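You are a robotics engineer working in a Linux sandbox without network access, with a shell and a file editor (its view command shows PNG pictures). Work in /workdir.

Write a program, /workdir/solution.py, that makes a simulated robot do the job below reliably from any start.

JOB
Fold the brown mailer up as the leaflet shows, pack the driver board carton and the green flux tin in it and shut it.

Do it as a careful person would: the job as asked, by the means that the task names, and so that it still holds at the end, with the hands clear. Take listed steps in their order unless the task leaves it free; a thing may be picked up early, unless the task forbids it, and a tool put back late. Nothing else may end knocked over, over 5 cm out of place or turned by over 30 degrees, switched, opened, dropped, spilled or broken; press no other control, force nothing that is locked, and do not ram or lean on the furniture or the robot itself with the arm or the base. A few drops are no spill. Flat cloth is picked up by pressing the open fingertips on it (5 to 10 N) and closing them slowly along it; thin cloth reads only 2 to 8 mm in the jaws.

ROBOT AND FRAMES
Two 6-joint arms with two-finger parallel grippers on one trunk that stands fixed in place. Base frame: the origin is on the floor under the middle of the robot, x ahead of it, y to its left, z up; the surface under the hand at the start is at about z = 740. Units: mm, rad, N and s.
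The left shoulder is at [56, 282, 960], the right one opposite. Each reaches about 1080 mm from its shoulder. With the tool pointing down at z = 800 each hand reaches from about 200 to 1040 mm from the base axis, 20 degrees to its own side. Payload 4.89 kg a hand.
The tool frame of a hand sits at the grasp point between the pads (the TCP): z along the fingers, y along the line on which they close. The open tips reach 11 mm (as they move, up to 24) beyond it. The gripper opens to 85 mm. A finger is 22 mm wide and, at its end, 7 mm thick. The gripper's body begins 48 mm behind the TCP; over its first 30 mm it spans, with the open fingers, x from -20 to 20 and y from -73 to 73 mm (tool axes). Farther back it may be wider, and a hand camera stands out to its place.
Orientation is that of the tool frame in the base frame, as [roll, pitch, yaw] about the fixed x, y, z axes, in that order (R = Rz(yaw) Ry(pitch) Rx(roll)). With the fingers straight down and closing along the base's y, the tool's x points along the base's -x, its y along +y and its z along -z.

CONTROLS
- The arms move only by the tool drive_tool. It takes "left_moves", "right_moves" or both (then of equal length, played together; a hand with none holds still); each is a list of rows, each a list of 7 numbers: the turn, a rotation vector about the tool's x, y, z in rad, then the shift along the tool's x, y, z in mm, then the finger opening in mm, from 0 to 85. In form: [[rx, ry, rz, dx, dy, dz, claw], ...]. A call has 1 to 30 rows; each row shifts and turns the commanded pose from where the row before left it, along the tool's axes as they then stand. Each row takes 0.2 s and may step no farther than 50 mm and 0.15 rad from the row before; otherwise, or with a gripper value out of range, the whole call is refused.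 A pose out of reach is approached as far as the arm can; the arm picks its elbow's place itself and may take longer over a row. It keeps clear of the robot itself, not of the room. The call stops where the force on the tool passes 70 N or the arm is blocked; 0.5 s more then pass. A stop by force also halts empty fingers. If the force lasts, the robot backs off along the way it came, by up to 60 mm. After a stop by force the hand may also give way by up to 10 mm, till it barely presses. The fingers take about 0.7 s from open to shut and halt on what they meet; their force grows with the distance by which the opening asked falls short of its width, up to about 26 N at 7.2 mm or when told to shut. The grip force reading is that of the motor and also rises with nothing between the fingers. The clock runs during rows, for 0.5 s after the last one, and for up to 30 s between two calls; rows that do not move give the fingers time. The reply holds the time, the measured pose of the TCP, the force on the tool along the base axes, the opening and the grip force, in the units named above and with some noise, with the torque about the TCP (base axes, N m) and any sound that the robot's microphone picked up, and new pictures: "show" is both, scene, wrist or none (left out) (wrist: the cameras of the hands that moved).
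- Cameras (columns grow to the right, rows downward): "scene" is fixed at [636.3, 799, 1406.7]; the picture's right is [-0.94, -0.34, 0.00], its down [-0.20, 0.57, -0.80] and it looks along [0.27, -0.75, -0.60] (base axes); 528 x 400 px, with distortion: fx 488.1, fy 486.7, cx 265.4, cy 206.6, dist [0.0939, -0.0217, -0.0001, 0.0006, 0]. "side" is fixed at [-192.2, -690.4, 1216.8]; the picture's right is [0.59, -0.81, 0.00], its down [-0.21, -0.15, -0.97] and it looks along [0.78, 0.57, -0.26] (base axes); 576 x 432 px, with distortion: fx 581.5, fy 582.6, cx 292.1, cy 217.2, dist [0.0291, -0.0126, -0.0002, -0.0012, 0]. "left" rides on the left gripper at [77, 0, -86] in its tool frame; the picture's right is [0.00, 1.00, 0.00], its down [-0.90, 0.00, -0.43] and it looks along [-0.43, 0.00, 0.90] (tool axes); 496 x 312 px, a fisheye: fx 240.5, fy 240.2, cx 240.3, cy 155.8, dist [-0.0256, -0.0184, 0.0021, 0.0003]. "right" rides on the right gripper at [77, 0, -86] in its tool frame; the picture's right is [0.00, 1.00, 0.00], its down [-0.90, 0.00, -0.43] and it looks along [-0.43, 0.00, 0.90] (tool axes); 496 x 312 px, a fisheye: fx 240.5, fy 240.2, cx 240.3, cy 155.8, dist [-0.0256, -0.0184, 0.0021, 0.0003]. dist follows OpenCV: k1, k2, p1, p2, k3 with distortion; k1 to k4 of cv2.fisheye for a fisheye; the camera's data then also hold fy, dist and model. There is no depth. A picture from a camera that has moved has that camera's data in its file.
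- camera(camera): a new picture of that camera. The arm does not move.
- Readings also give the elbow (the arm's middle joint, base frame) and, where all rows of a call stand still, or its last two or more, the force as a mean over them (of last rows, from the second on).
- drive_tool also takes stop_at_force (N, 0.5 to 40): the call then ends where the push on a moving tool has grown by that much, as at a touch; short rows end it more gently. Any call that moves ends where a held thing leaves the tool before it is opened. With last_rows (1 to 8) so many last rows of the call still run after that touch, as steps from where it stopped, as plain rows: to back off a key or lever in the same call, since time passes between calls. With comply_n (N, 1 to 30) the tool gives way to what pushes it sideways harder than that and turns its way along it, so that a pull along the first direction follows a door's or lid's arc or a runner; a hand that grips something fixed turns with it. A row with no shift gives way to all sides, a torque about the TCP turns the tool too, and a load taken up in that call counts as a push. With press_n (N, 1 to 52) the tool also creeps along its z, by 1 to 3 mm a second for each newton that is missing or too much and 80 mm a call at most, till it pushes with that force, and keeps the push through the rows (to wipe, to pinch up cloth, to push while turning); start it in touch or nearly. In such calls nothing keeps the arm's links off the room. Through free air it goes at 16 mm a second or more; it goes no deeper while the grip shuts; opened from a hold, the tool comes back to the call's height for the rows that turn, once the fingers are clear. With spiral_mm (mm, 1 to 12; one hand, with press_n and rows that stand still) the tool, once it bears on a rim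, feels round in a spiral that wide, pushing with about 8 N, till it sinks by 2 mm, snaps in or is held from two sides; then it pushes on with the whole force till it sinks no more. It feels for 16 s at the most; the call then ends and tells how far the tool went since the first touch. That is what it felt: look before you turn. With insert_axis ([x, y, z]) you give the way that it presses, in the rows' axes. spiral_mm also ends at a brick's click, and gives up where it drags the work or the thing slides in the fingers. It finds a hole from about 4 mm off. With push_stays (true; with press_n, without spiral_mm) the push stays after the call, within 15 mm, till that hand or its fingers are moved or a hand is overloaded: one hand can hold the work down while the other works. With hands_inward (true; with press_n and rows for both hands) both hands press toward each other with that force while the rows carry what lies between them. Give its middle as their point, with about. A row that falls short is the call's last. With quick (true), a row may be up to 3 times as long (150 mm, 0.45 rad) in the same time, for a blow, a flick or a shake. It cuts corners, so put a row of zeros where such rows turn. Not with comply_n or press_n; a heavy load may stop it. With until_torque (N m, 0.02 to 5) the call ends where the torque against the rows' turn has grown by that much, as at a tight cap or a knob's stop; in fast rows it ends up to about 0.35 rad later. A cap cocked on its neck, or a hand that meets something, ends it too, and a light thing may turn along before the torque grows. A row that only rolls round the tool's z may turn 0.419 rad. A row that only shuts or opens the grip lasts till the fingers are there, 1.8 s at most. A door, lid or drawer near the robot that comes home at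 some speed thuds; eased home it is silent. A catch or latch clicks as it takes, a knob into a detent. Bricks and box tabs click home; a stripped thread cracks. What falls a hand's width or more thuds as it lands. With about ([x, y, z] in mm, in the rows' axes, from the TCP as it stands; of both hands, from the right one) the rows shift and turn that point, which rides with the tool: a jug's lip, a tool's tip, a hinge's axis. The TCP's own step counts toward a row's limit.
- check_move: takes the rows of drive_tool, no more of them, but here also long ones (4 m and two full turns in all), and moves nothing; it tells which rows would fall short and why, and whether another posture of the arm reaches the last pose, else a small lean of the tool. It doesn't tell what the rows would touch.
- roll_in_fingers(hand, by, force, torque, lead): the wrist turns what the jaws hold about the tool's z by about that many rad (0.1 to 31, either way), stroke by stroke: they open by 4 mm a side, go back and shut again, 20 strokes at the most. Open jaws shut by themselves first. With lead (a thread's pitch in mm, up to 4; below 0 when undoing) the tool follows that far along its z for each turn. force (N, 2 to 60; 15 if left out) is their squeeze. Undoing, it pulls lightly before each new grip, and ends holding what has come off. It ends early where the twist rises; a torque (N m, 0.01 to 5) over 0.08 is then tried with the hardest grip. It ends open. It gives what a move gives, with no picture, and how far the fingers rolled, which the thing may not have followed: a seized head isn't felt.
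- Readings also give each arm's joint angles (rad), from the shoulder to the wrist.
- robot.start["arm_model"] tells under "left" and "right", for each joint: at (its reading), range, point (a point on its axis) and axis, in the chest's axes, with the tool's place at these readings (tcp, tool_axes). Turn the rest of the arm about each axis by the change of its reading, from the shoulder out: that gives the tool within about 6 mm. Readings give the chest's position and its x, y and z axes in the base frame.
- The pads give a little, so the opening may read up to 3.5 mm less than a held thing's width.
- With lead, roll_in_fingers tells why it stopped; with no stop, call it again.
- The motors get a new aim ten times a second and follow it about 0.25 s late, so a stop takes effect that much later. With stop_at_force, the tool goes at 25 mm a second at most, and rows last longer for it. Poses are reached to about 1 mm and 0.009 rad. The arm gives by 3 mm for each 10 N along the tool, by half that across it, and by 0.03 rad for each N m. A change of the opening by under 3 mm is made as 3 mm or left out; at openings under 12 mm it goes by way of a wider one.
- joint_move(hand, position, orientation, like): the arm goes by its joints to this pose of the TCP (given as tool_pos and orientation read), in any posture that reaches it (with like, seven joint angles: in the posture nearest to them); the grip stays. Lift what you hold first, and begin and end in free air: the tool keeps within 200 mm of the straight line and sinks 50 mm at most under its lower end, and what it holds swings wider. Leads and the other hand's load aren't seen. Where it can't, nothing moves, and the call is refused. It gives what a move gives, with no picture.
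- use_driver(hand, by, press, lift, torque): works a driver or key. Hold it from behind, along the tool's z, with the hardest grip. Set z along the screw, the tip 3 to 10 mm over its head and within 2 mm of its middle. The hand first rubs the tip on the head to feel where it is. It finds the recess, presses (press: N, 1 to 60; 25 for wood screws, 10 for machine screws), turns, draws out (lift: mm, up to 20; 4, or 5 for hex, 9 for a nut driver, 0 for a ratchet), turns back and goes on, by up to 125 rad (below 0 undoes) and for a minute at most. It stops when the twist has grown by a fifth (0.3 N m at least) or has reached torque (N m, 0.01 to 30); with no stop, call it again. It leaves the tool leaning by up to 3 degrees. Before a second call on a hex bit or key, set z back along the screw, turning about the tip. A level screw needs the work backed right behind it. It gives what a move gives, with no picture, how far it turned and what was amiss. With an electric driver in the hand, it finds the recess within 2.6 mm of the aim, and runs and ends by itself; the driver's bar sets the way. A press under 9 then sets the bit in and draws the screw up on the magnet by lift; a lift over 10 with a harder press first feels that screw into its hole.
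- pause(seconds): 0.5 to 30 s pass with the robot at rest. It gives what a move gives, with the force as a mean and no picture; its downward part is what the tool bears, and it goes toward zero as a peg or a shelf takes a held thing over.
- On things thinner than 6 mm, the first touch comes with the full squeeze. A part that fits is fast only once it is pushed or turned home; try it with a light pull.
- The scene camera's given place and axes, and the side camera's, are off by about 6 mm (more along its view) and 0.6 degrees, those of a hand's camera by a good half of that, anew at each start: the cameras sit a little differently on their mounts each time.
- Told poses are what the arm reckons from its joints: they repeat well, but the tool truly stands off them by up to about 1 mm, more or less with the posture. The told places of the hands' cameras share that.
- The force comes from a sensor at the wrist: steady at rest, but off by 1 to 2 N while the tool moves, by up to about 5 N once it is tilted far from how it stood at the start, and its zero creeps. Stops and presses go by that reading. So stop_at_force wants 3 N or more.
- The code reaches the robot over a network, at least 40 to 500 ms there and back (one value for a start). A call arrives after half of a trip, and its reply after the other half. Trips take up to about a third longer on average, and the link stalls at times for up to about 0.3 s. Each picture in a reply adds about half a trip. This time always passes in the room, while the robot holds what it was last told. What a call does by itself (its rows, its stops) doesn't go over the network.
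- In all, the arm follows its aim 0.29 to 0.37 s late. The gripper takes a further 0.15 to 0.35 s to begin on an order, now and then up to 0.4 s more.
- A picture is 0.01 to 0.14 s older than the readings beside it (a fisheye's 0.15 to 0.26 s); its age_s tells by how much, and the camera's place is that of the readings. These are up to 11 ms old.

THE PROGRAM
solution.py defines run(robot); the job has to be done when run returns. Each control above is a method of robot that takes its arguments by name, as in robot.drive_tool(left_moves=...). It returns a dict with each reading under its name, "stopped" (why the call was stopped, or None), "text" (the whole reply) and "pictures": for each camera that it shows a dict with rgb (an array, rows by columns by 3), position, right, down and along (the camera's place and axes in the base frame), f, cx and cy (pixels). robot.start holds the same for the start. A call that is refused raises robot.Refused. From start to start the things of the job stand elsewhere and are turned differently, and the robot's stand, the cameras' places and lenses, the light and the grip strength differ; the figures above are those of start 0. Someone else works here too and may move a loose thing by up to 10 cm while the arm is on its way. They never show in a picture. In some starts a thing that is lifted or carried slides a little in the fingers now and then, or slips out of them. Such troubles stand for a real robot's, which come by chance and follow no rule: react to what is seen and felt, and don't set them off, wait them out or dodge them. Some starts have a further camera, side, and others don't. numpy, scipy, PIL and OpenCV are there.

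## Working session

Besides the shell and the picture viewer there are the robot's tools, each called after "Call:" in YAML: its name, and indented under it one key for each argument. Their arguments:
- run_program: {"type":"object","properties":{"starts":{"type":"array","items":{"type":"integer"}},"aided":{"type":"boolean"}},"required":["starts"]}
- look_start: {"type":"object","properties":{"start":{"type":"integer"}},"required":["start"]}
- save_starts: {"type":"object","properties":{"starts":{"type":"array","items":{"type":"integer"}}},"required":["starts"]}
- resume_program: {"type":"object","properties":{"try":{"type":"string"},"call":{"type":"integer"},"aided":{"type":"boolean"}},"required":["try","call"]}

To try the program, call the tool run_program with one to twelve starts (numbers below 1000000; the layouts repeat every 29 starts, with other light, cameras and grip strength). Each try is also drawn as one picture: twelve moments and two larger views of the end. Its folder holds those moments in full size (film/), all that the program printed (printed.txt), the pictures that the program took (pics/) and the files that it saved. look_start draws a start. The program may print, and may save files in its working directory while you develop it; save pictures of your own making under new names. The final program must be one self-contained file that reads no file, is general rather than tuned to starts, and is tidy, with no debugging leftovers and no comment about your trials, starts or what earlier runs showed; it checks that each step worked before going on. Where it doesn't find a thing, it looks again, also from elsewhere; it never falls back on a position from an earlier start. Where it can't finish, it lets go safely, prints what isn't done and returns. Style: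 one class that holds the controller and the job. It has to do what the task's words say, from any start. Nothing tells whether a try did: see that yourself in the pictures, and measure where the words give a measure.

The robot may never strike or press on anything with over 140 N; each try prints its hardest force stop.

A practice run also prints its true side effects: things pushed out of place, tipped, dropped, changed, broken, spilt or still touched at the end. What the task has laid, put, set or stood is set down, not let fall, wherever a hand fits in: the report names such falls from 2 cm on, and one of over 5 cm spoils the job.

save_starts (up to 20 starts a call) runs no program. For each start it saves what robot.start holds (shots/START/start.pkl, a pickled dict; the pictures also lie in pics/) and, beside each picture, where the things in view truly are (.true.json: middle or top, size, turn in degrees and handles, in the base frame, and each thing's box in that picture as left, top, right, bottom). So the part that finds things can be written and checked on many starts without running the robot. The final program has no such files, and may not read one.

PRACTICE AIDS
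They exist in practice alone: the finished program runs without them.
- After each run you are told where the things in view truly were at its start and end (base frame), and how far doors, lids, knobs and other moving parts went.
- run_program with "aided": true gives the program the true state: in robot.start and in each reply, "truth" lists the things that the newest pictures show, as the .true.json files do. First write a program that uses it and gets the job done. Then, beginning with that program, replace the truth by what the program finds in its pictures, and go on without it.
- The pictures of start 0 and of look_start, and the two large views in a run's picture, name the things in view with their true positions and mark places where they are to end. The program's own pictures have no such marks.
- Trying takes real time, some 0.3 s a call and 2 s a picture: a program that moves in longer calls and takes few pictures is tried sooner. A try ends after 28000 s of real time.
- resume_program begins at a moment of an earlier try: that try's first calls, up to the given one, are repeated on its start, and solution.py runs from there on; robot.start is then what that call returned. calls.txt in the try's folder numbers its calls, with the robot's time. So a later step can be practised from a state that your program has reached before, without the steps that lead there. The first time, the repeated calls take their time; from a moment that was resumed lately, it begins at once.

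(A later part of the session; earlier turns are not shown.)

View /workdir/tmp/a.png

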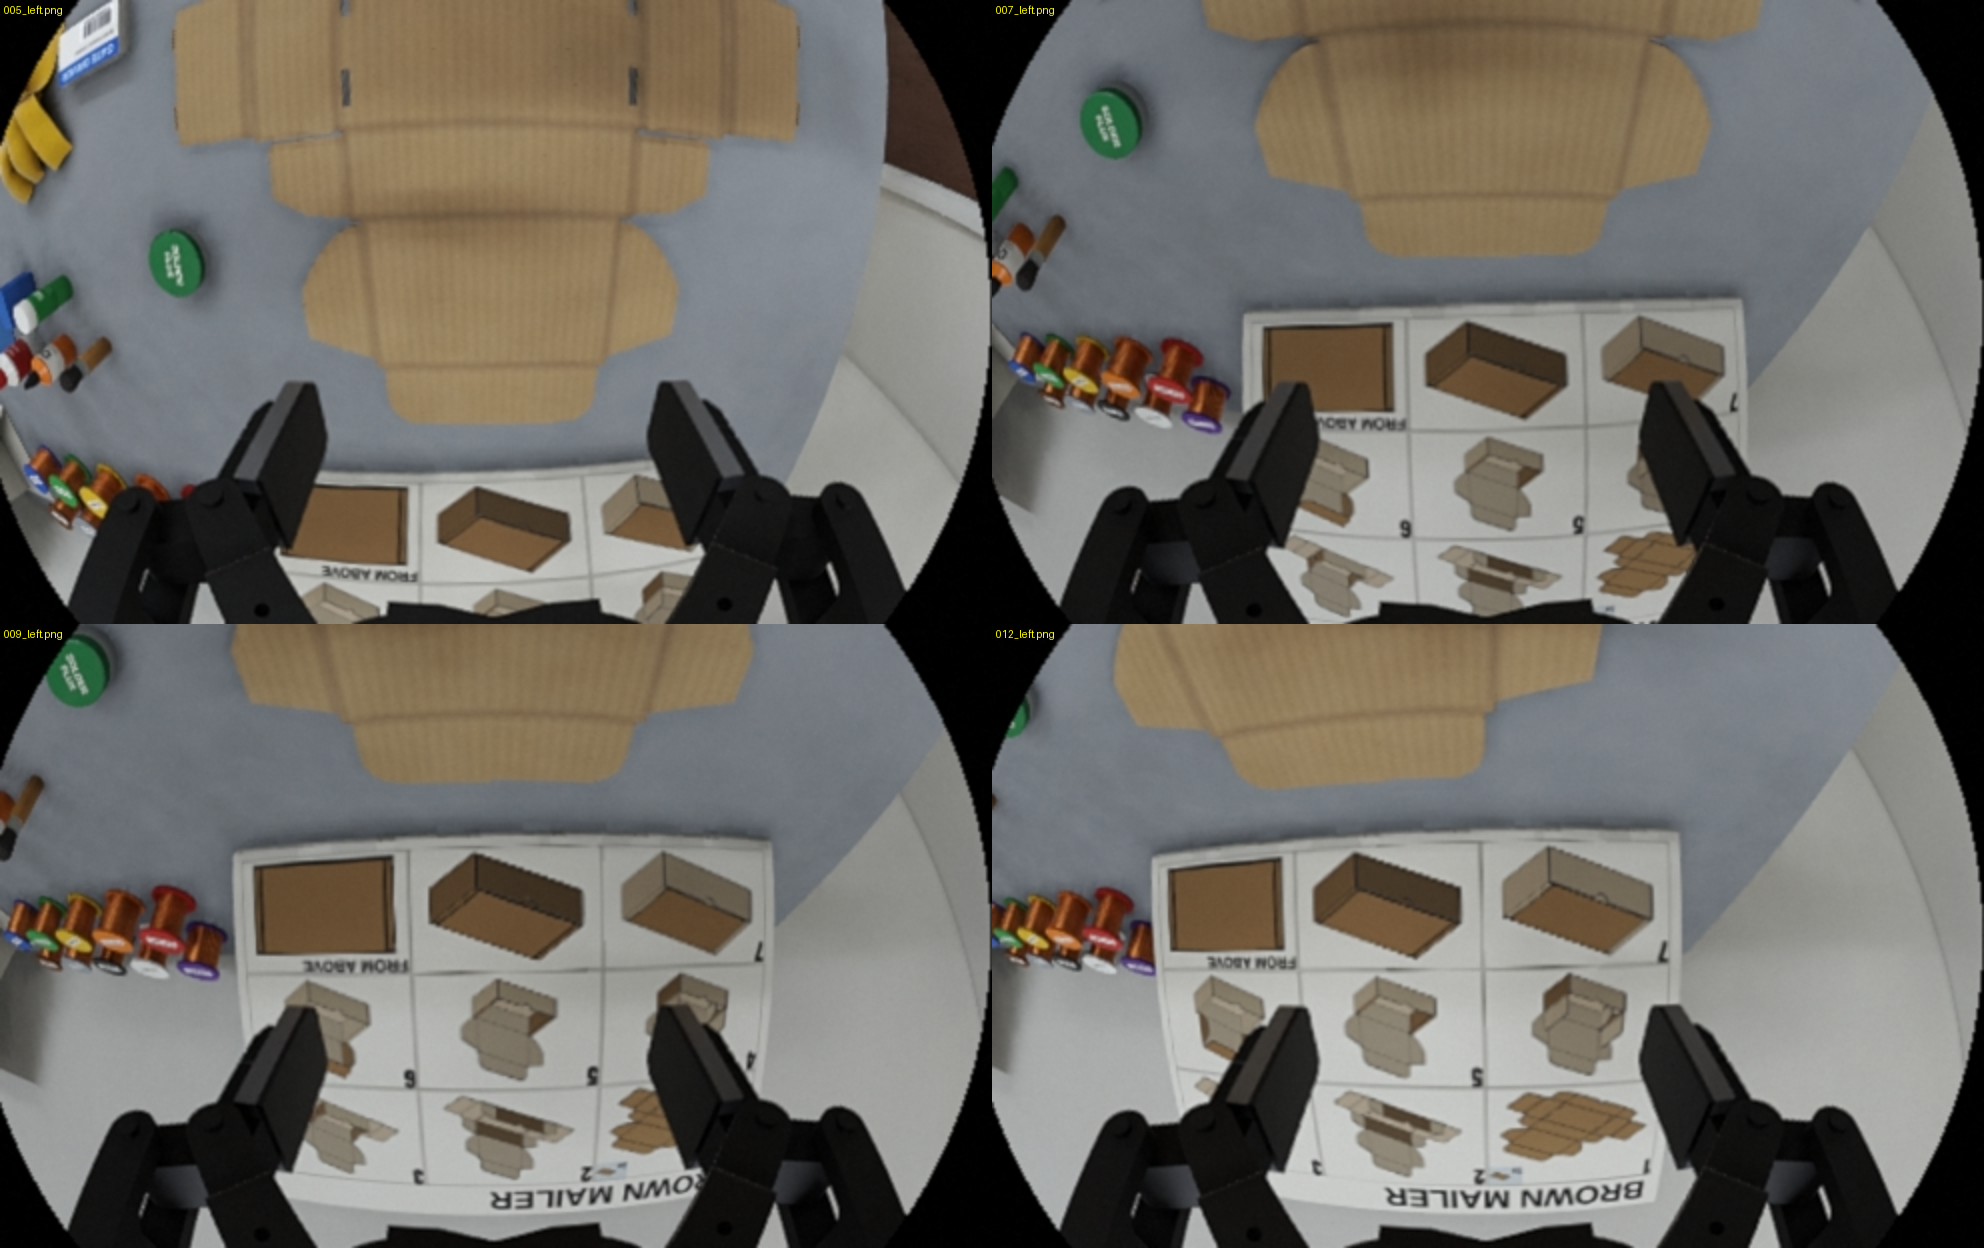

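View /workdir/tmp/b.png

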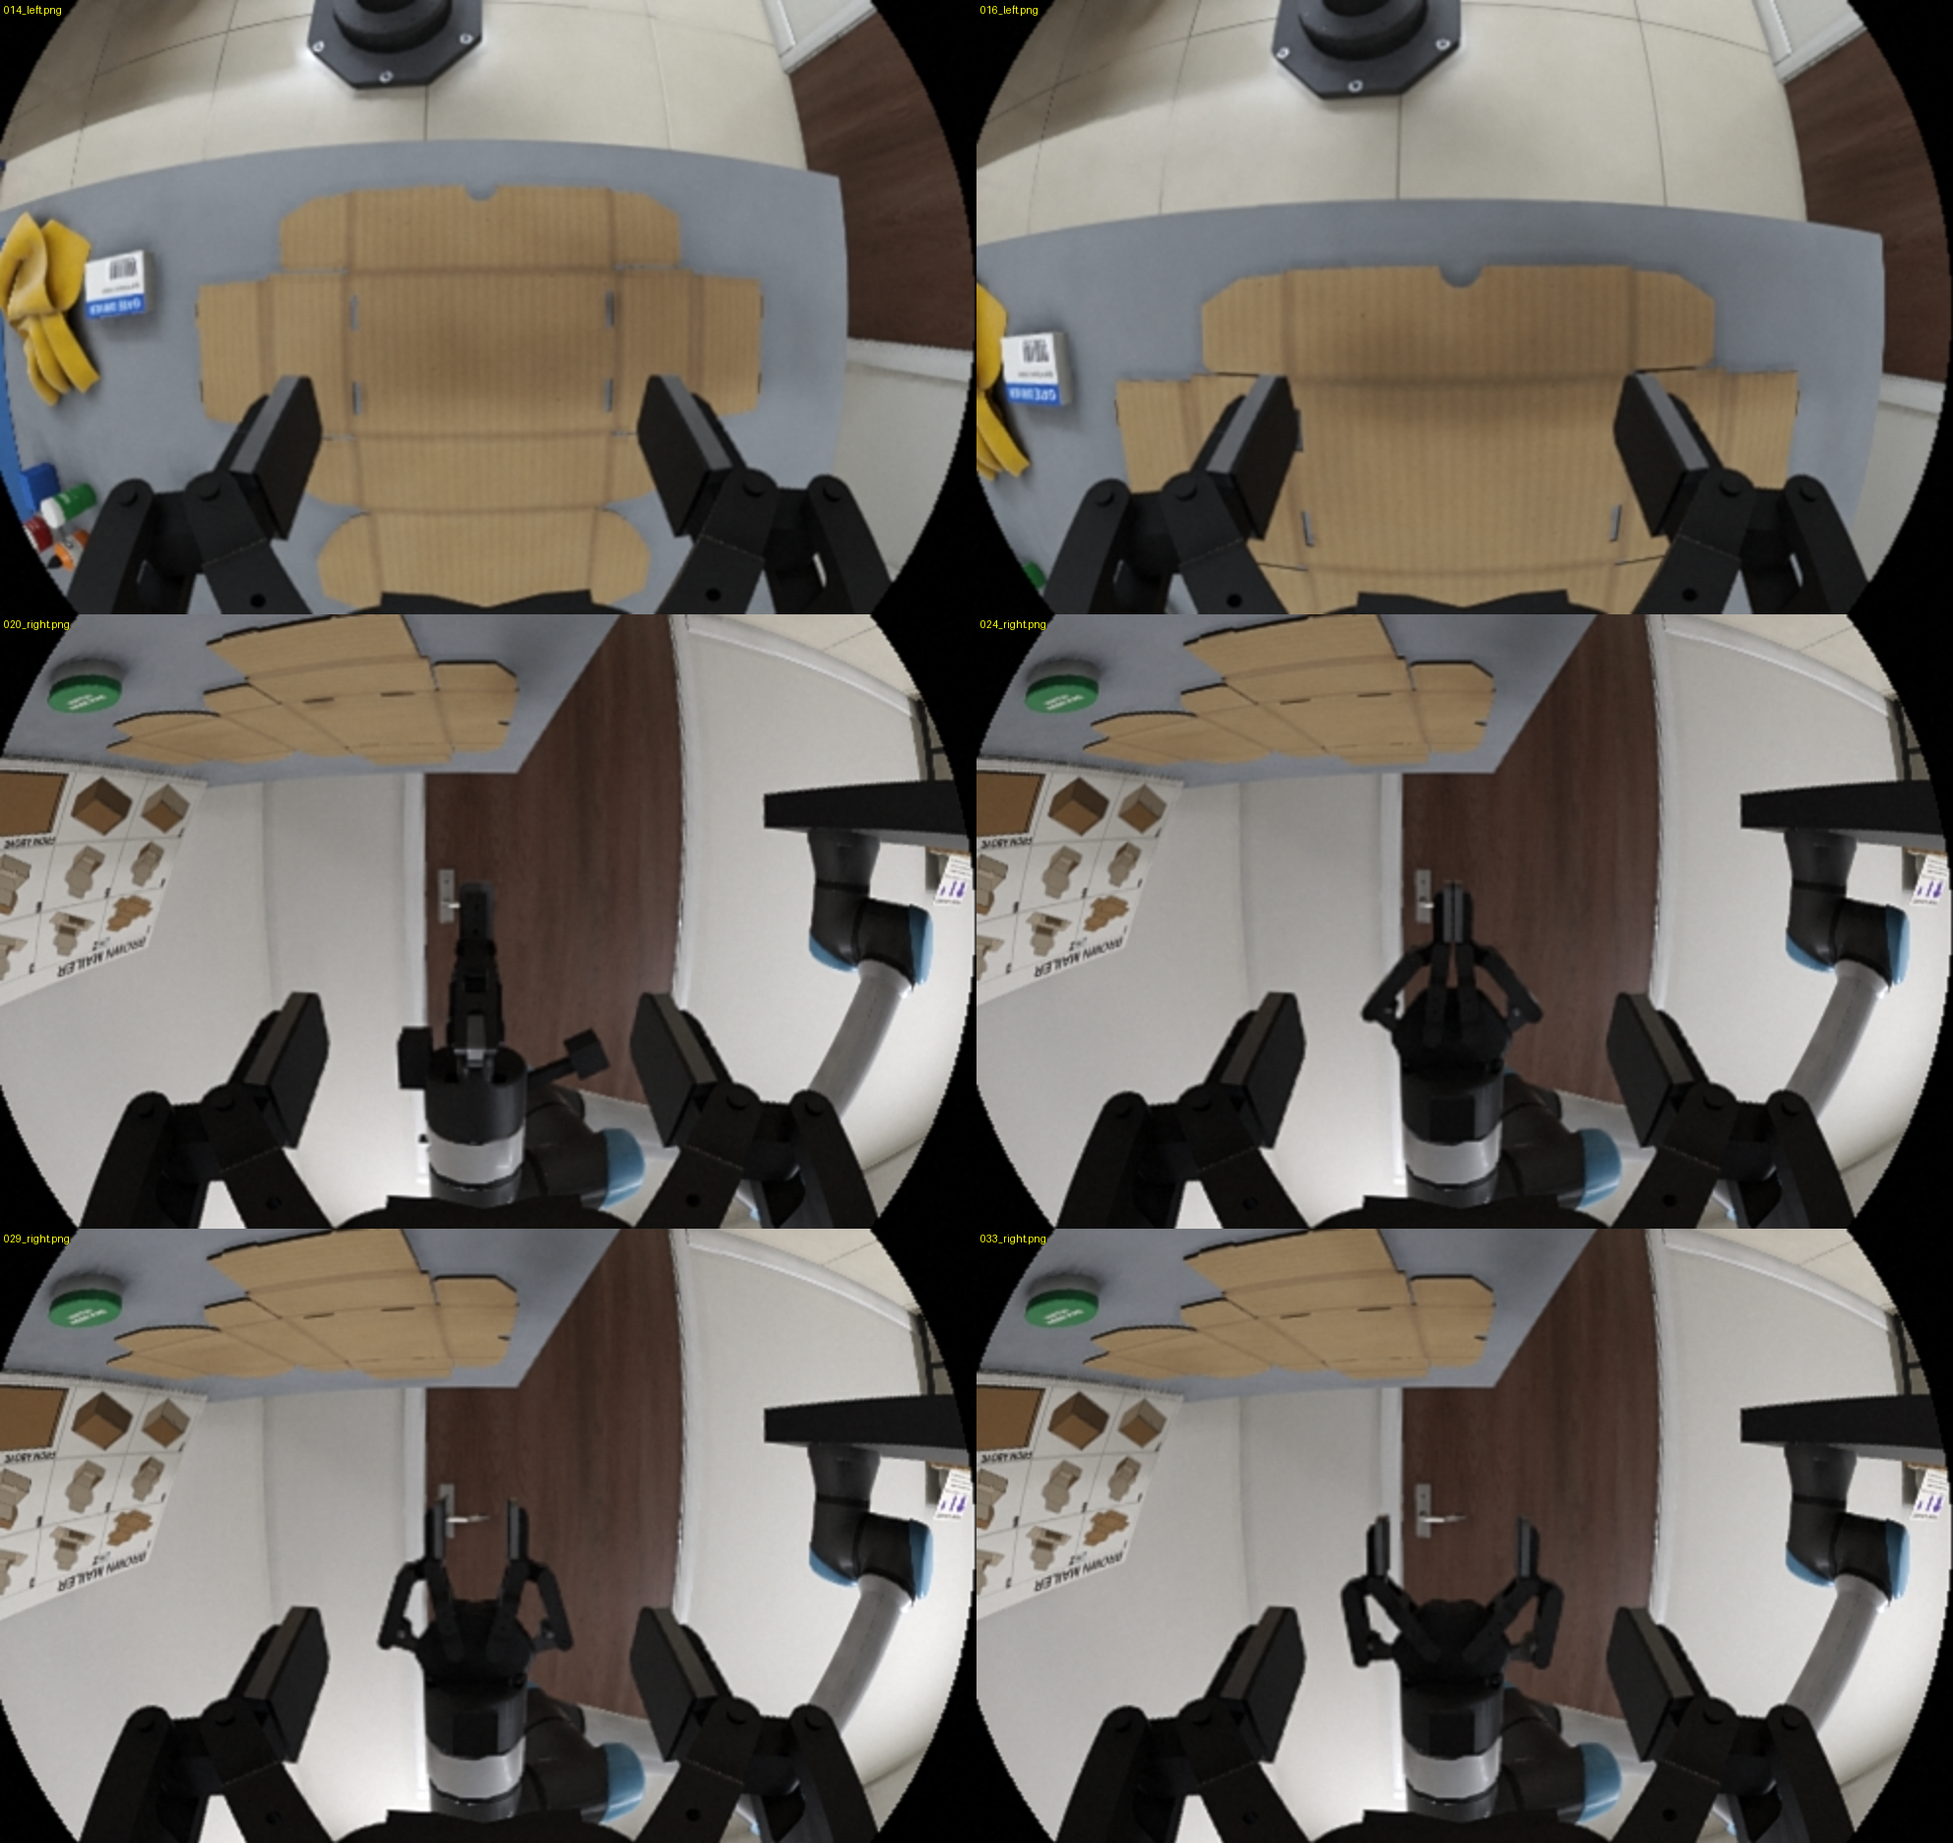

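```bash
cd /workdir; pip list 2>/dev/null; which gcc g++ cc; cat > tmp/cam.py <<'E'
import json,numpy as np,cv2
from PIL import Image
def load(base):
    c=json.load(open(base+'.json')); c['rgb']=np.array(Image.open(base+'.png').convert('RGB'))
    for k in('position','right','down','along','dist'): c[k]=np.array(c[k],float)
    return c
def project(c,P):
    d=np.asarray(P,float)-c['position']; x,y,z=d@c['right'],d@c['down'],d@c['along']; k=c['dist']
    if c['model']=='fisheye':
        r=np.hypot(x,y)+1e-9; t=np.arctan2(r,z); t2=t*t
        s=t*(1+t2*(k[0]+t2*(k[1]+t2*(k[2]+t2*k[3]))))/r; u,v=x*s,y*s
    else:
        z=np.maximum(z,1e-3);x,y=x/z,y/z; r2=x*x+y*y; s=1+r2*(k[0]+r2*(k[1]+r2*k[4]))
        u=x*s+2*k[2]*x*y+k[3]*(r2+2*x*x); v=y*s+k[2]*(r2+2*y*y)+2*k[3]*x*y
    return np.stack([u*c['f']+c['cx'],v*c['fy']+c['cy']],-1)
def plane(c,o,ex,ey,xs,ys):
    X,Y=np.meshgrid(xs,ys); P=np.array(o)+X[...,None]*np.array(ex)+Y[...,None]*np.array(ey)
    uv=project(c,P).astype(np.float32)
    return cv2.remap(c['rgb'],uv[...,0],uv[...,1],cv2.INTER_CUBIC)
E
cat > tmp/rect.py <<'E'
import sys; sys.path.insert(0,'tmp')
from cam import *
a=np.radians(-89.3); ex=[np.cos(a),np.sin(a),0]; ey=[-np.sin(a),np.cos(a),0]
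c=load('runs/003_start3/pics/002_left')
S=3
xs=np.arange(-240,240,1/S); ys=np.arange(300,-140,-1/S)
im=plane(c,[785,204,743],ex,ey,xs,ys)
for x in range(-240,241,20):
    cv2.line(im,((x+240)*S,0),((x+240)*S,12),(255,0,0)); cv2.putText(im,str(x),((x+240)*S-10,25),0,.4,(255,0,0))
for y in range(-140,301,20):
    cv2.line(im,(0,(300-y)*S),(12,(300-y)*S),(255,0,0)); cv2.putText(im,str(y),(14,(300-y)*S+4),0,.4,(255,0,0))
Image.fromarray(im).save('tmp/a.png')
E
python3 tmp/rect.py
```

```text
which: no gcc in (/usr/local/sbin:/usr/local/bin:/usr/sbin:/usr/bin:/sbin:/bin)
which: no g++ in (/usr/local/sbin:/usr/local/bin:/usr/sbin:/usr/bin:/sbin:/bin)
which: no cc in (/usr/local/sbin:/usr/local/bin:/usr/sbin:/usr/bin:/sbin:/bin)
```

View /workdir/tmp/a.png

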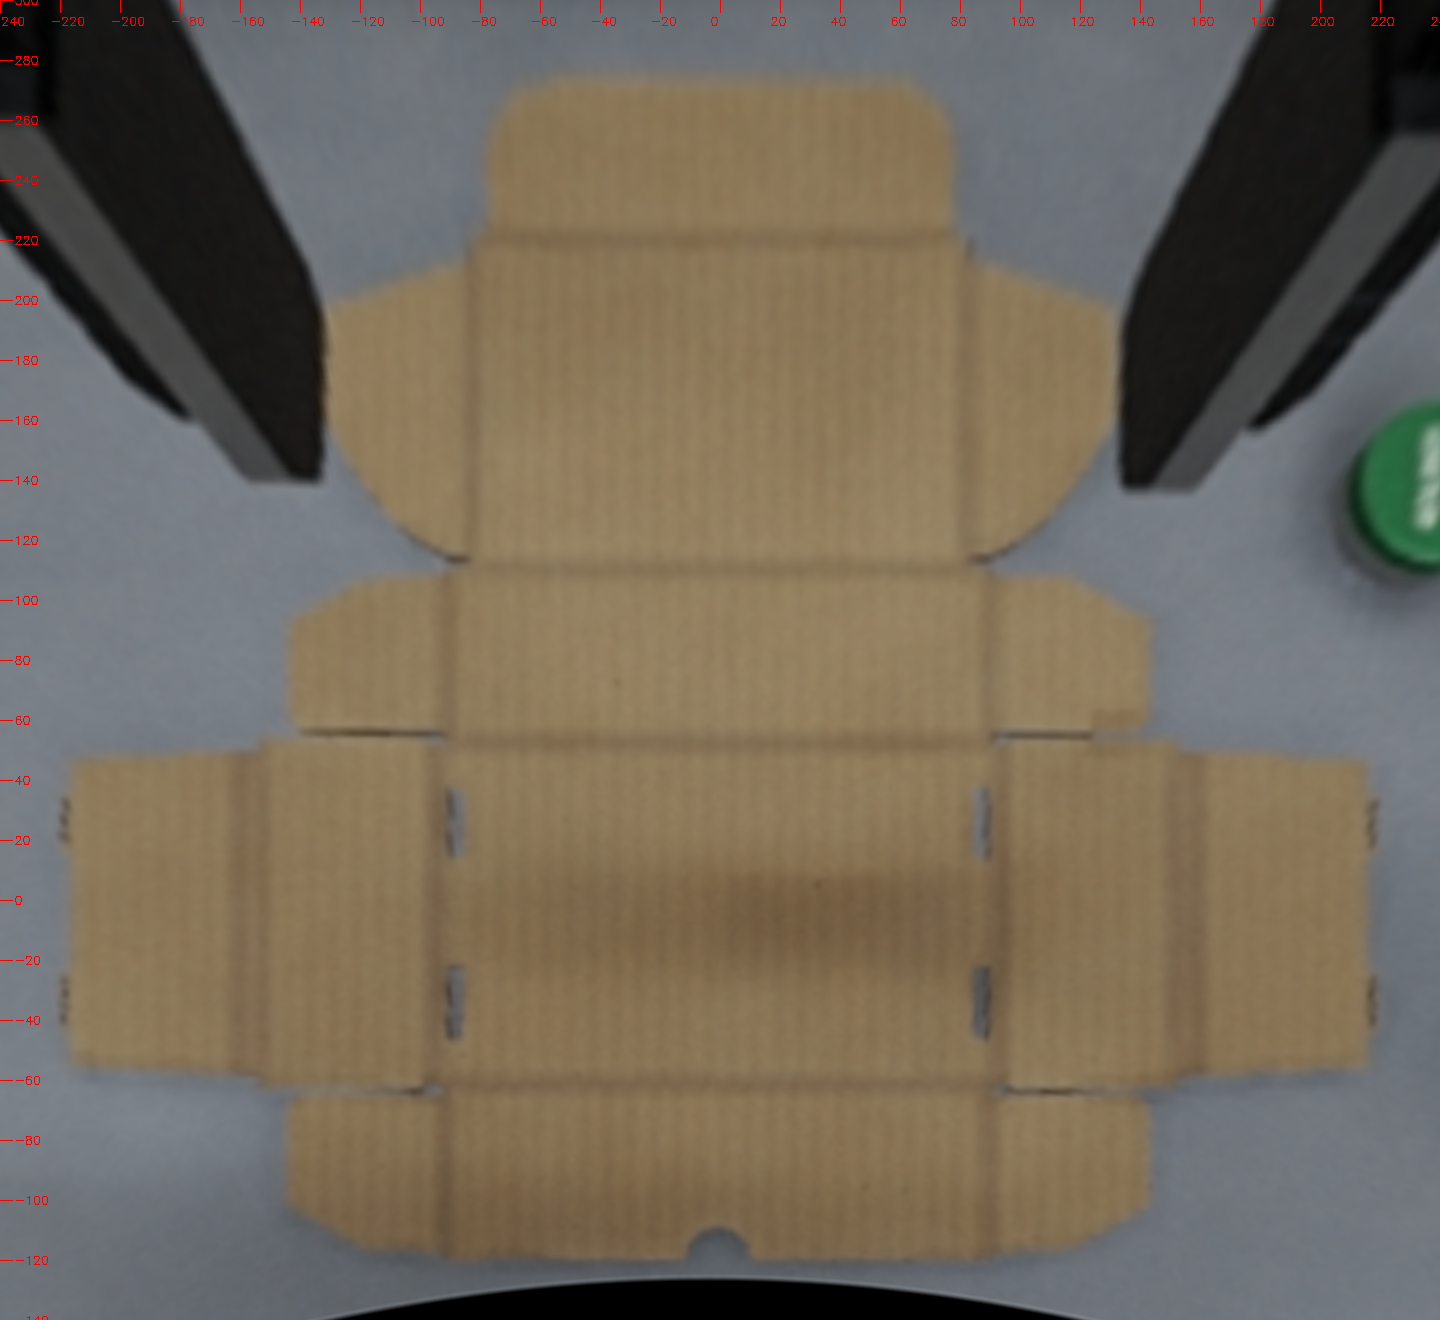

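```bash
cd /workdir; mkdir -p dev; cat > dev/lib.py <<'E'
import numpy as np, time
from scipy.spatial.transform import Rotation as Rot
np.set_printoptions(precision=1,suppress=True,linewidth=200)
L,Rr='left','right'
def V(*a): return np.array(a,float)
def unit(v): v=np.array(v,float); return v/np.linalg.norm(v)
def rot(axis,deg): return Rot.from_rotvec(unit(axis)*np.radians(deg)).as_matrix()
X,Y,Z=np.eye(3)
def axes(z,x):
    z=unit(z); x=np.array(x,float); x=unit(x-z*(x@z)); return np.column_stack([x,np.cross(z,x),z])
def tipz(g): return np.sqrt(57.5**2-(g/2-5.7)**2)-33.0
class C:
    def __init__(s,r):
        s.r=r; s.last=r.start; s.cmd={}; s.g={}
        for h in(L,Rr):
            s.sync(h); g=r.start[h+'_finger_gap']; s.g[h]=0 if g<6 else min(85,g)
        s.parts={}; s.B=None; s.read(r.start)
    def meas(s,h): return np.array(s.last[h+'_tool_pos']),Rot.from_euler('xyz',s.last[h+'_orientation']).as_matrix()
    def sync(s,h): s.cmd[h]=s.meas(h)
    def read(s,o):
        if 'left_tool_pos' in o: s.last=o
        s.now={}
        for t in o.get('truth') or []:
            n=t['name'].replace('brown mailer ','')
            s.parts[n]=t
            if 'now' in t: s.now[n]=t['now']
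    def setB(s):
        m=s.parts['brown mailer']; s.B=(V(m['centre'][0],m['centre'][1],740),rot(Z,m['yaw']))
    def W(s,p,R,off=(0,0,0),g=0):
        """pose in blank frame of the tip point (plus tool offset) -> TCP pose"""
        o,Q=s.B; R=Q@R
        return o+Q@np.array(p,float)-R@(V(0,0,tipz(g))+off),R,g
    def log(s,tag=''):
        o=s.last; m=s.parts.get('brown mailer'); t=f"[{tag}] t={o['clock']}"
        for h in(L,Rr):
            p,R=s.meas(h); Q=s.B[1] if s.B else np.eye(3); b=s.B[0] if s.B else 0
            t+=f" {h[0].upper()} tip{Q.T@(p+R[:,2]*tipz(o[h+'_finger_gap'])-b)} e{Q.T@(p-s.cmd[h][0])} F{Q.T@np.array(o[h+'_ft_force'])} g{o[h+'_finger_gap']}"
        if o['stopped']: t+=' STOP '+str(o['stopped'])[:90]
        for k in o:
            if 'sound' in k or 'heard' in k: t+=f' {k}={o[k]}'
        sh=lambda n:''.join(w[0] if w!='wing' else 'W' for w in n.split())
        t+=f"\n      box{m['centre']} {m['yaw']} t{m['tilt']} "+' '.join(f'{sh(n)}={a:.0f}' for n,a in s.now.items())
        print(t)
    def move(s,left=None,right=None,step=40,turn=0.13,hold=0,tag=None,**kw):
        paths={h:(p if isinstance(p,list) else [p]) for h,p in((L,left),(Rr,right)) if p is not None}
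        n=max(len(p) for p in paths.values()); seq={h:[] for h in paths}; cur={h:(*s.cmd[h],s.g[h]) for h in paths}
        for i in range(n):
            nx={h:p[min(i,len(p)-1)] for h,p in paths.items()}
            rv={h:Rot.from_matrix(cur[h][1].T@nx[h][1]).as_rotvec() for h in paths}
            k=int(max(1,*[np.ceil(max(np.linalg.norm(nx[h][0]-cur[h][0])/step,np.linalg.norm(rv[h])/turn)-1e-6) for h in paths]))
            for h in paths:
                for j in range(1,k+1):
                    seq[h].append((cur[h][0]+(nx[h][0]-cur[h][0])*j/k,cur[h][1]@Rot.from_rotvec(rv[h]*j/k).as_matrix(),nx[h][2]))
            cur=nx
        for h in paths: seq[h]+=[seq[h][-1]]*hold
        N=len(seq[h])
        for a in range(0,N,30):
            args=dict(kw)
            if a+30<N: args.pop('show',None)
            for h in paths:
                rows=[]; p0,R0=s.cmd[h]
                for p,R,g in seq[h][a:a+30]:
                    rows.append([float(x) for x in(*Rot.from_matrix(R0.T@R).as_rotvec(),*(R0.T@(p-p0)),g)]); p0,R0=p,R
                args[h+'_moves']=rows; s.cmd[h]=(p0,R0); s.g[h]=g
            o=s.r.drive_tool(**args); s.read(o)
            if o['stopped'] or 'press_n' in kw or 'comply_n' in kw:
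                if tag is not None and o['stopped']: s.log(tag+' pre-sync')
                for h in paths: s.sync(h)
                if o['stopped']: break
        if tag is not None: s.log(tag)
        return o
    def rel(s,h,d,g=None,**kw):
        p,R=s.cmd[h]; return s.move(**{h:(p+s.B[1]@np.array(d,float),R,s.g[h] if g is None else g)},**kw)
    def pic(s,*cams):
        for c in cams: o=s.r.camera(camera=c); s.read(o)
        return o
    def wait(s,t,tag=None):
        s.read(s.r.pause(seconds=t))
        if tag is not None: s.log(tag)
E
cat > dev/e1.py <<'E'
def run(robot):
    c=C(robot); c.setB()
    RH=axes(V(-0.45,-0.15,-1),V(0.3,-1,0))
    LH=axes(V(0,0,-1),V(0,-1,0))
    c.move(left=c.W([-40,-130,100],LH),right=c.W([50,20,100],RH),tag='above')
    c.move(left=c.W([-40,-135,15],LH),right=c.W([50,20,20],RH),tag='low')
    o=c.rel(Rr,[0,0,-25],step=2,stop_at_force=4,tag='touch R'); print(o['text'])
    c.rel(Rr,[0,0,0],hold=2,tag='same')
    c.rel(Rr,[0,0,-4],hold=2,tag='press')
    c.rel(L,[0,0,-25],step=2,stop_at_force=4,tag='touch L')
    c.rel(L,[0,0,0],hold=2,tag='same')
    c.move(left=c.W([-40,-135,0.7],LH),hold=2,tag='0.7')
    c.pic('left'); c.log()
    c.rel(L,[0,20,0],step=1,stop_at_force=4,tag='edge')
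    c.rel(L,[0,0,0],hold=2,tag='same')
    r=57.5
    for a in (0,5,10,20,30,45,60,75,90):
        c.move(left=c.W([-40,-56.5-r*np.cos(np.radians(a)),max(0.7,0.7+(r-a*.15)*np.sin(np.radians(a)))],LH,off=V(-11,0,0)),step=3,tag=f'arc{a}')
        if a in(10,45,90): c.pic('left'); c.log()
    c.rel(L,[0,-50,0],step=5,tag='back')
    c.wait(3,'wait'); c.pic('left'); c.log()
E
cat dev/lib.py dev/e1.py > solution.py
```

```text
(no output)
```

Call:
run_program:
  starts: [3]
  aided: true

```text
start 3: the program ran to its end; ended at 45 s after 26 calls; force stops 0; side effects: mailer is still touched; picture: runs/004_start3/film.png
truly, at the start (base frame, mm): brown mailer middle [785.0, 204.0, 741.0], turned -89.0 degrees; driver board carton middle [734.0, -98.0, 748.0], turned -85.0 degrees; brown mailer inside top [789.0, 204.0, 743.0], turned -89.0 degrees; green flux tin middle [921.0, -22.0, 748.0], turned -5.0 degrees; duster middle [749.0, -226.0, 757.0], its own corners [[815.0, -136.0, 741.0], [849.0, -231.0, 746.0], [680.0, -238.0, 749.0], [695.0, -149.0, 741.0]], 25% lying open; brown mailer left front ear middle [699.0, 318.0, 741.0], turned to -0.0 degrees (shut 90.0, open 0.0); brown mailer front wall middle [699.0, 204.0, 741.0], turned to 0.0 degrees (shut 90.0, open 0.0); brown mailer left outer wall middle [783.0, 327.0, 741.0], turned to -0.0 degrees (shut 90.0, open 0.0); brown mailer left wall top middle [783.0, 359.0, 741.0], turned to 0.0 degrees (shut 90.0, open 0.0); brown mailer left inner wall middle [783.0, 391.0, 741.0], turned to 0.0 degrees (shut 90.0, open 0.0); brown mailer right inner wall middle [787.0, 18.0, 741.0], turned to 0.0 degrees (shut 90.0, open 0.0); brown mailer right front ear middle [702.0, 89.0,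 741.0], turned to -0.0 degrees (shut 90.0, open 0.0); brown mailer right wall top middle [786.0, 50.0, 741.0], turned to 0.0 degrees (shut 90.0, open 0.0); green wax stick middle [940.0, -190.0, 775.0], turned -90.0 degrees; brown mailer left back ear middle [868.0, 320.0, 741.0], turned to 0.0 degrees (shut 90.0, open 0.0); blue polishing block middle [940.0, -260.0, 766.0], turned -90.0 degrees
truly, at the end (base frame, mm): brown mailer middle [794.0, 204.0, 741.0], turned -92.0 degrees; driver board carton middle [734.0, -98.0, 748.0], turned -85.0 degrees; brown mailer inside top [798.0, 204.0, 743.0], turned -92.0 degrees; green flux tin middle [921.0, -22.0, 748.0], turned -5.0 degrees; brown mailer right outer wall middle [790.0, 82.0, 742.0], turned to 0.0 degrees (shut 90.0, open 0.0); brown mailer front wall middle [708.0, 206.0, 741.0], turned to 0.0 degrees (shut 90.0, open 0.0); brown mailer right back ear middle [875.0, 87.0, 742.0], turned to 0.0 degrees (shut 90.0, open 0.0); brown mailer back wall middle [879.0, 202.0, 741.0], turned to 0.0 degrees (shut 90.0, open 0.0); brown mailer right wall top middle [789.0, 49.0, 742.0], turned to -0.0 degrees (shut 90.0, open 0.0); brown mailer left front ear middle [713.0, 321.0, 742.0], turned to 0.0 degrees (shut 90.0, open 0.0); brown mailer right front ear middle [706.0, 92.0, 742.0], turned to 0.0 degrees (shut 90.0, open 0.0); brown mailer right inner wall middle [788.0, 17.0, 742.0], turned to -0.0 degrees (shut 90.0, open 0.0); brown mailer right lid wing middle [961.0, 96.0, 741.0], turned to 0.0 degrees (shut 90.0, open 0.0); brown mailer lid middle [963.0, 199.0, 741.0], turned to -0.0 degrees (shut 90.0, open 0.0); brown mailer left outer wall middle [797.0, 326.0, 741.0], turned to 0.0 degrees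 (shut 90.0, open 0.0); brown mailer left back ear middle [881.0, 316.0, 741.0], turned to 0.0 degrees (shut 90.0, open 0.0)
truly, parts that move: brown mailer left front ear turns from 90 (shut) to 0 (open) degrees: -0 at the start, -0 to -0 on the way, 0 at the end; brown mailer front wall turns from 90 (shut) to 0 (open) degrees: 0 at the start, 0 to 0 on the way, 0 at the end; brown mailer left outer wall turns from 90 (shut) to 0 (open) degrees: -0 at the start, -0 to -0 on the way, 0 at the end; brown mailer left wall top turns from 90 (shut) to 0 (open) degrees: 0 at the start, 0 to 0 on the way, -0 at the end; brown mailer left inner wall turns from 90 (shut) to 0 (open) degrees: 0 at the start, 0 to 0 on the way, 0 at the end; brown mailer right inner wall turns from 90 (shut) to 0 (open) degrees: 0 at the start, 0 to 0 on the way, -0 at the end; brown mailer right front ear turns from 90 (shut) to 0 (open) degrees: -0 at the start, -0 to -0 on the way, 0 at the end; brown mailer right wall top turns from 90 (shut) to 0 (open) degrees: 0 at the start, 0 to 0 on the way, -0 at the end
-40.1 -117.9   27. ] e[-0.2 -0.6 -0.2] F[ 0.1  0.1 -0.8] g0.0 R tip[49.4 20.   3.7] e[0.4 0.2 3.6] F[-2.   0.9  0.3] g0.0
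      box[794.0, 204.0, 741.0] -92.0 t0 row=0 fw=0 rbe=0 bw=0 rwt=-0 lfe=0 rfe=0 riw=-0 rlW=0 low=0 l=-0 lwt=-0
[arc45] t=32.2 L tip[ -40.4 -109.1   36.7] e[-0.4 -1.   0.1] F[0.4 0.4 0. ] g0.0 R tip[49.4 20.   3.7] e[0.4 0.2 3.6] F[-1.8  0.5  0.3] g0.0
      box[794.0, 204.0, 741.0] -92.0 t0 row=0 fw=0 rbe=0 bw=0 rwt=-0 lfe=0 rfe=0 riw=-0 low=0 rlW=0 l=-0 lwt=-0
[] t=32.2 L tip[ -40.4 -109.1   36.7] e[-0.4 -1.   0.1] F[0.4 0.4 0. ] g0.0 R tip[49.4 20.   3.7] e[0.4 0.2 3.6] F[-1.8  0.5  0.3] g0.0
      box[794.0, 204.0, 741.0] -92.0 t0 row=0 fw=0 rbe=0 bw=0 rwt=-0 lfe=0 rfe=0 riw=-0 low=0 rlW=0 l=-0 lwt=-0
[arc60] t=34.3 L tip[-39.9 -96.6  42.8] e[ 0.1 -0.4  0.1] F[ 0.5  0.1 -0.7] g0.0 R tip[49.4 19.9  3.7] e[0.4 0.1 3.6] F[-2.1  0.7  0.4] g0.0
      box[794.0, 204.0, 741.0] -92.0 t0 row=0 fw=0 rbe=0 bw=0 rwt=-0 lfe=0 rfe=0 riw=-0 low=0 rlW=0 l=-0 lwt=-0
[arc75] t=36.2 L tip[-40.2 -82.8  44.8] e[-0.3 -0.4 -0.6] F[ 0.   0.3 -0.5] g0.0 R tip[49.4 19.9  3.7] e[0.4 0.1 3.6] F[-1.9  0.4  0. ] g0.0
      box[794.0, 204.0, 741.0] -92.0 t0 row=0 fw=0 rbe=0 bw=0 rwt=-0 lfe=0 rfe=0 riw=-0 low=0 rlW=0 l=-0 lwt=-0
[arc90] t=38.0 L tip[-40.5 -67.8  44.3] e[-0.5 -0.3 -0.4] F[ 0.1  0.3 -0.3] g0.0 R tip[49.4 19.9  3.7] e[0.4 0.1 3.6] F[-1.9  0.4  0.4] g0.0
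      box[794.0, 204.0, 741.0] -92.0 t0 row=0 fw=0 rbe=0 bw=0 rwt=-0 lfe=0 rfe=0 riw=-0 low=0 lwt=-0 rlW=0 l=-0
[] t=38.0 L tip[-40.5 -67.8  44.3] e[-0.5 -0.3 -0.4] F[ 0.1  0.3 -0.3] g0.0 R tip[49.4 19.9  3.7] e[0.4 0.1 3.6] F[-1.9  0.4  0.4] g0.0
      box[794.0, 204.0, 741.0] -92.0 t0 row=0 fw=0 rbe=0 bw=0 rwt=-0 lfe=0 rfe=0 riw=-0 low=0 lwt=-0 rlW=0 l=-0
[back] t=41.1 L tip[ -40.5 -117.4   44.5] e[-0.6  0.1 -0.2] F[ 0.   0.4 -0.3] g0.0 R tip[49.4 19.9  3.7] e[0.4 0.1 3.6] F[-2.2  0.6  0.2] g0.0
      box[794.0, 204.0, 741.0] -92.0 t0 row=0 fw=0 rbe=0 bw=0 rwt=-0 lfe=0 rfe=0 riw=-0 rlW=0 l=-0 low=0 lbe=0
[wait] t=44.8 L tip[ -40.4 -117.4   44.5] e[-0.5  0.1 -0.2] F[ 0.1  0.3 -0.4] g0.0 R tip[49.4 19.9  3.7] e[0.4 0.1 3.6] F[-1.8  0.6  0.2] g0.0
      box[794.0, 204.0, 741.0] -92.0 t0 row=0 fw=0 rbe=0 bw=0 rwt=-0 lfe=0 rfe=0 riw=-0 rlW=0 l=-0 low=0 lbe=0
[] t=44.8 L tip[ -40.4 -117.4   44.5] e[-0.5  0.1 -0.2] F[ 0.1  0.3 -0.4] g0.0 R tip[49.4 19.9  3.7] e[0.4 0.1 3.6] F[-1.8  0.6  0.2] g0.0
      box[794.0, 204.0, 741.0] -92.0 t0 row=0 fw=0 rbe=0 bw=0 rwt=-0 lfe=0 rfe=0 riw=-0 rlW=0 l=-0 low=0 lbe=0
```

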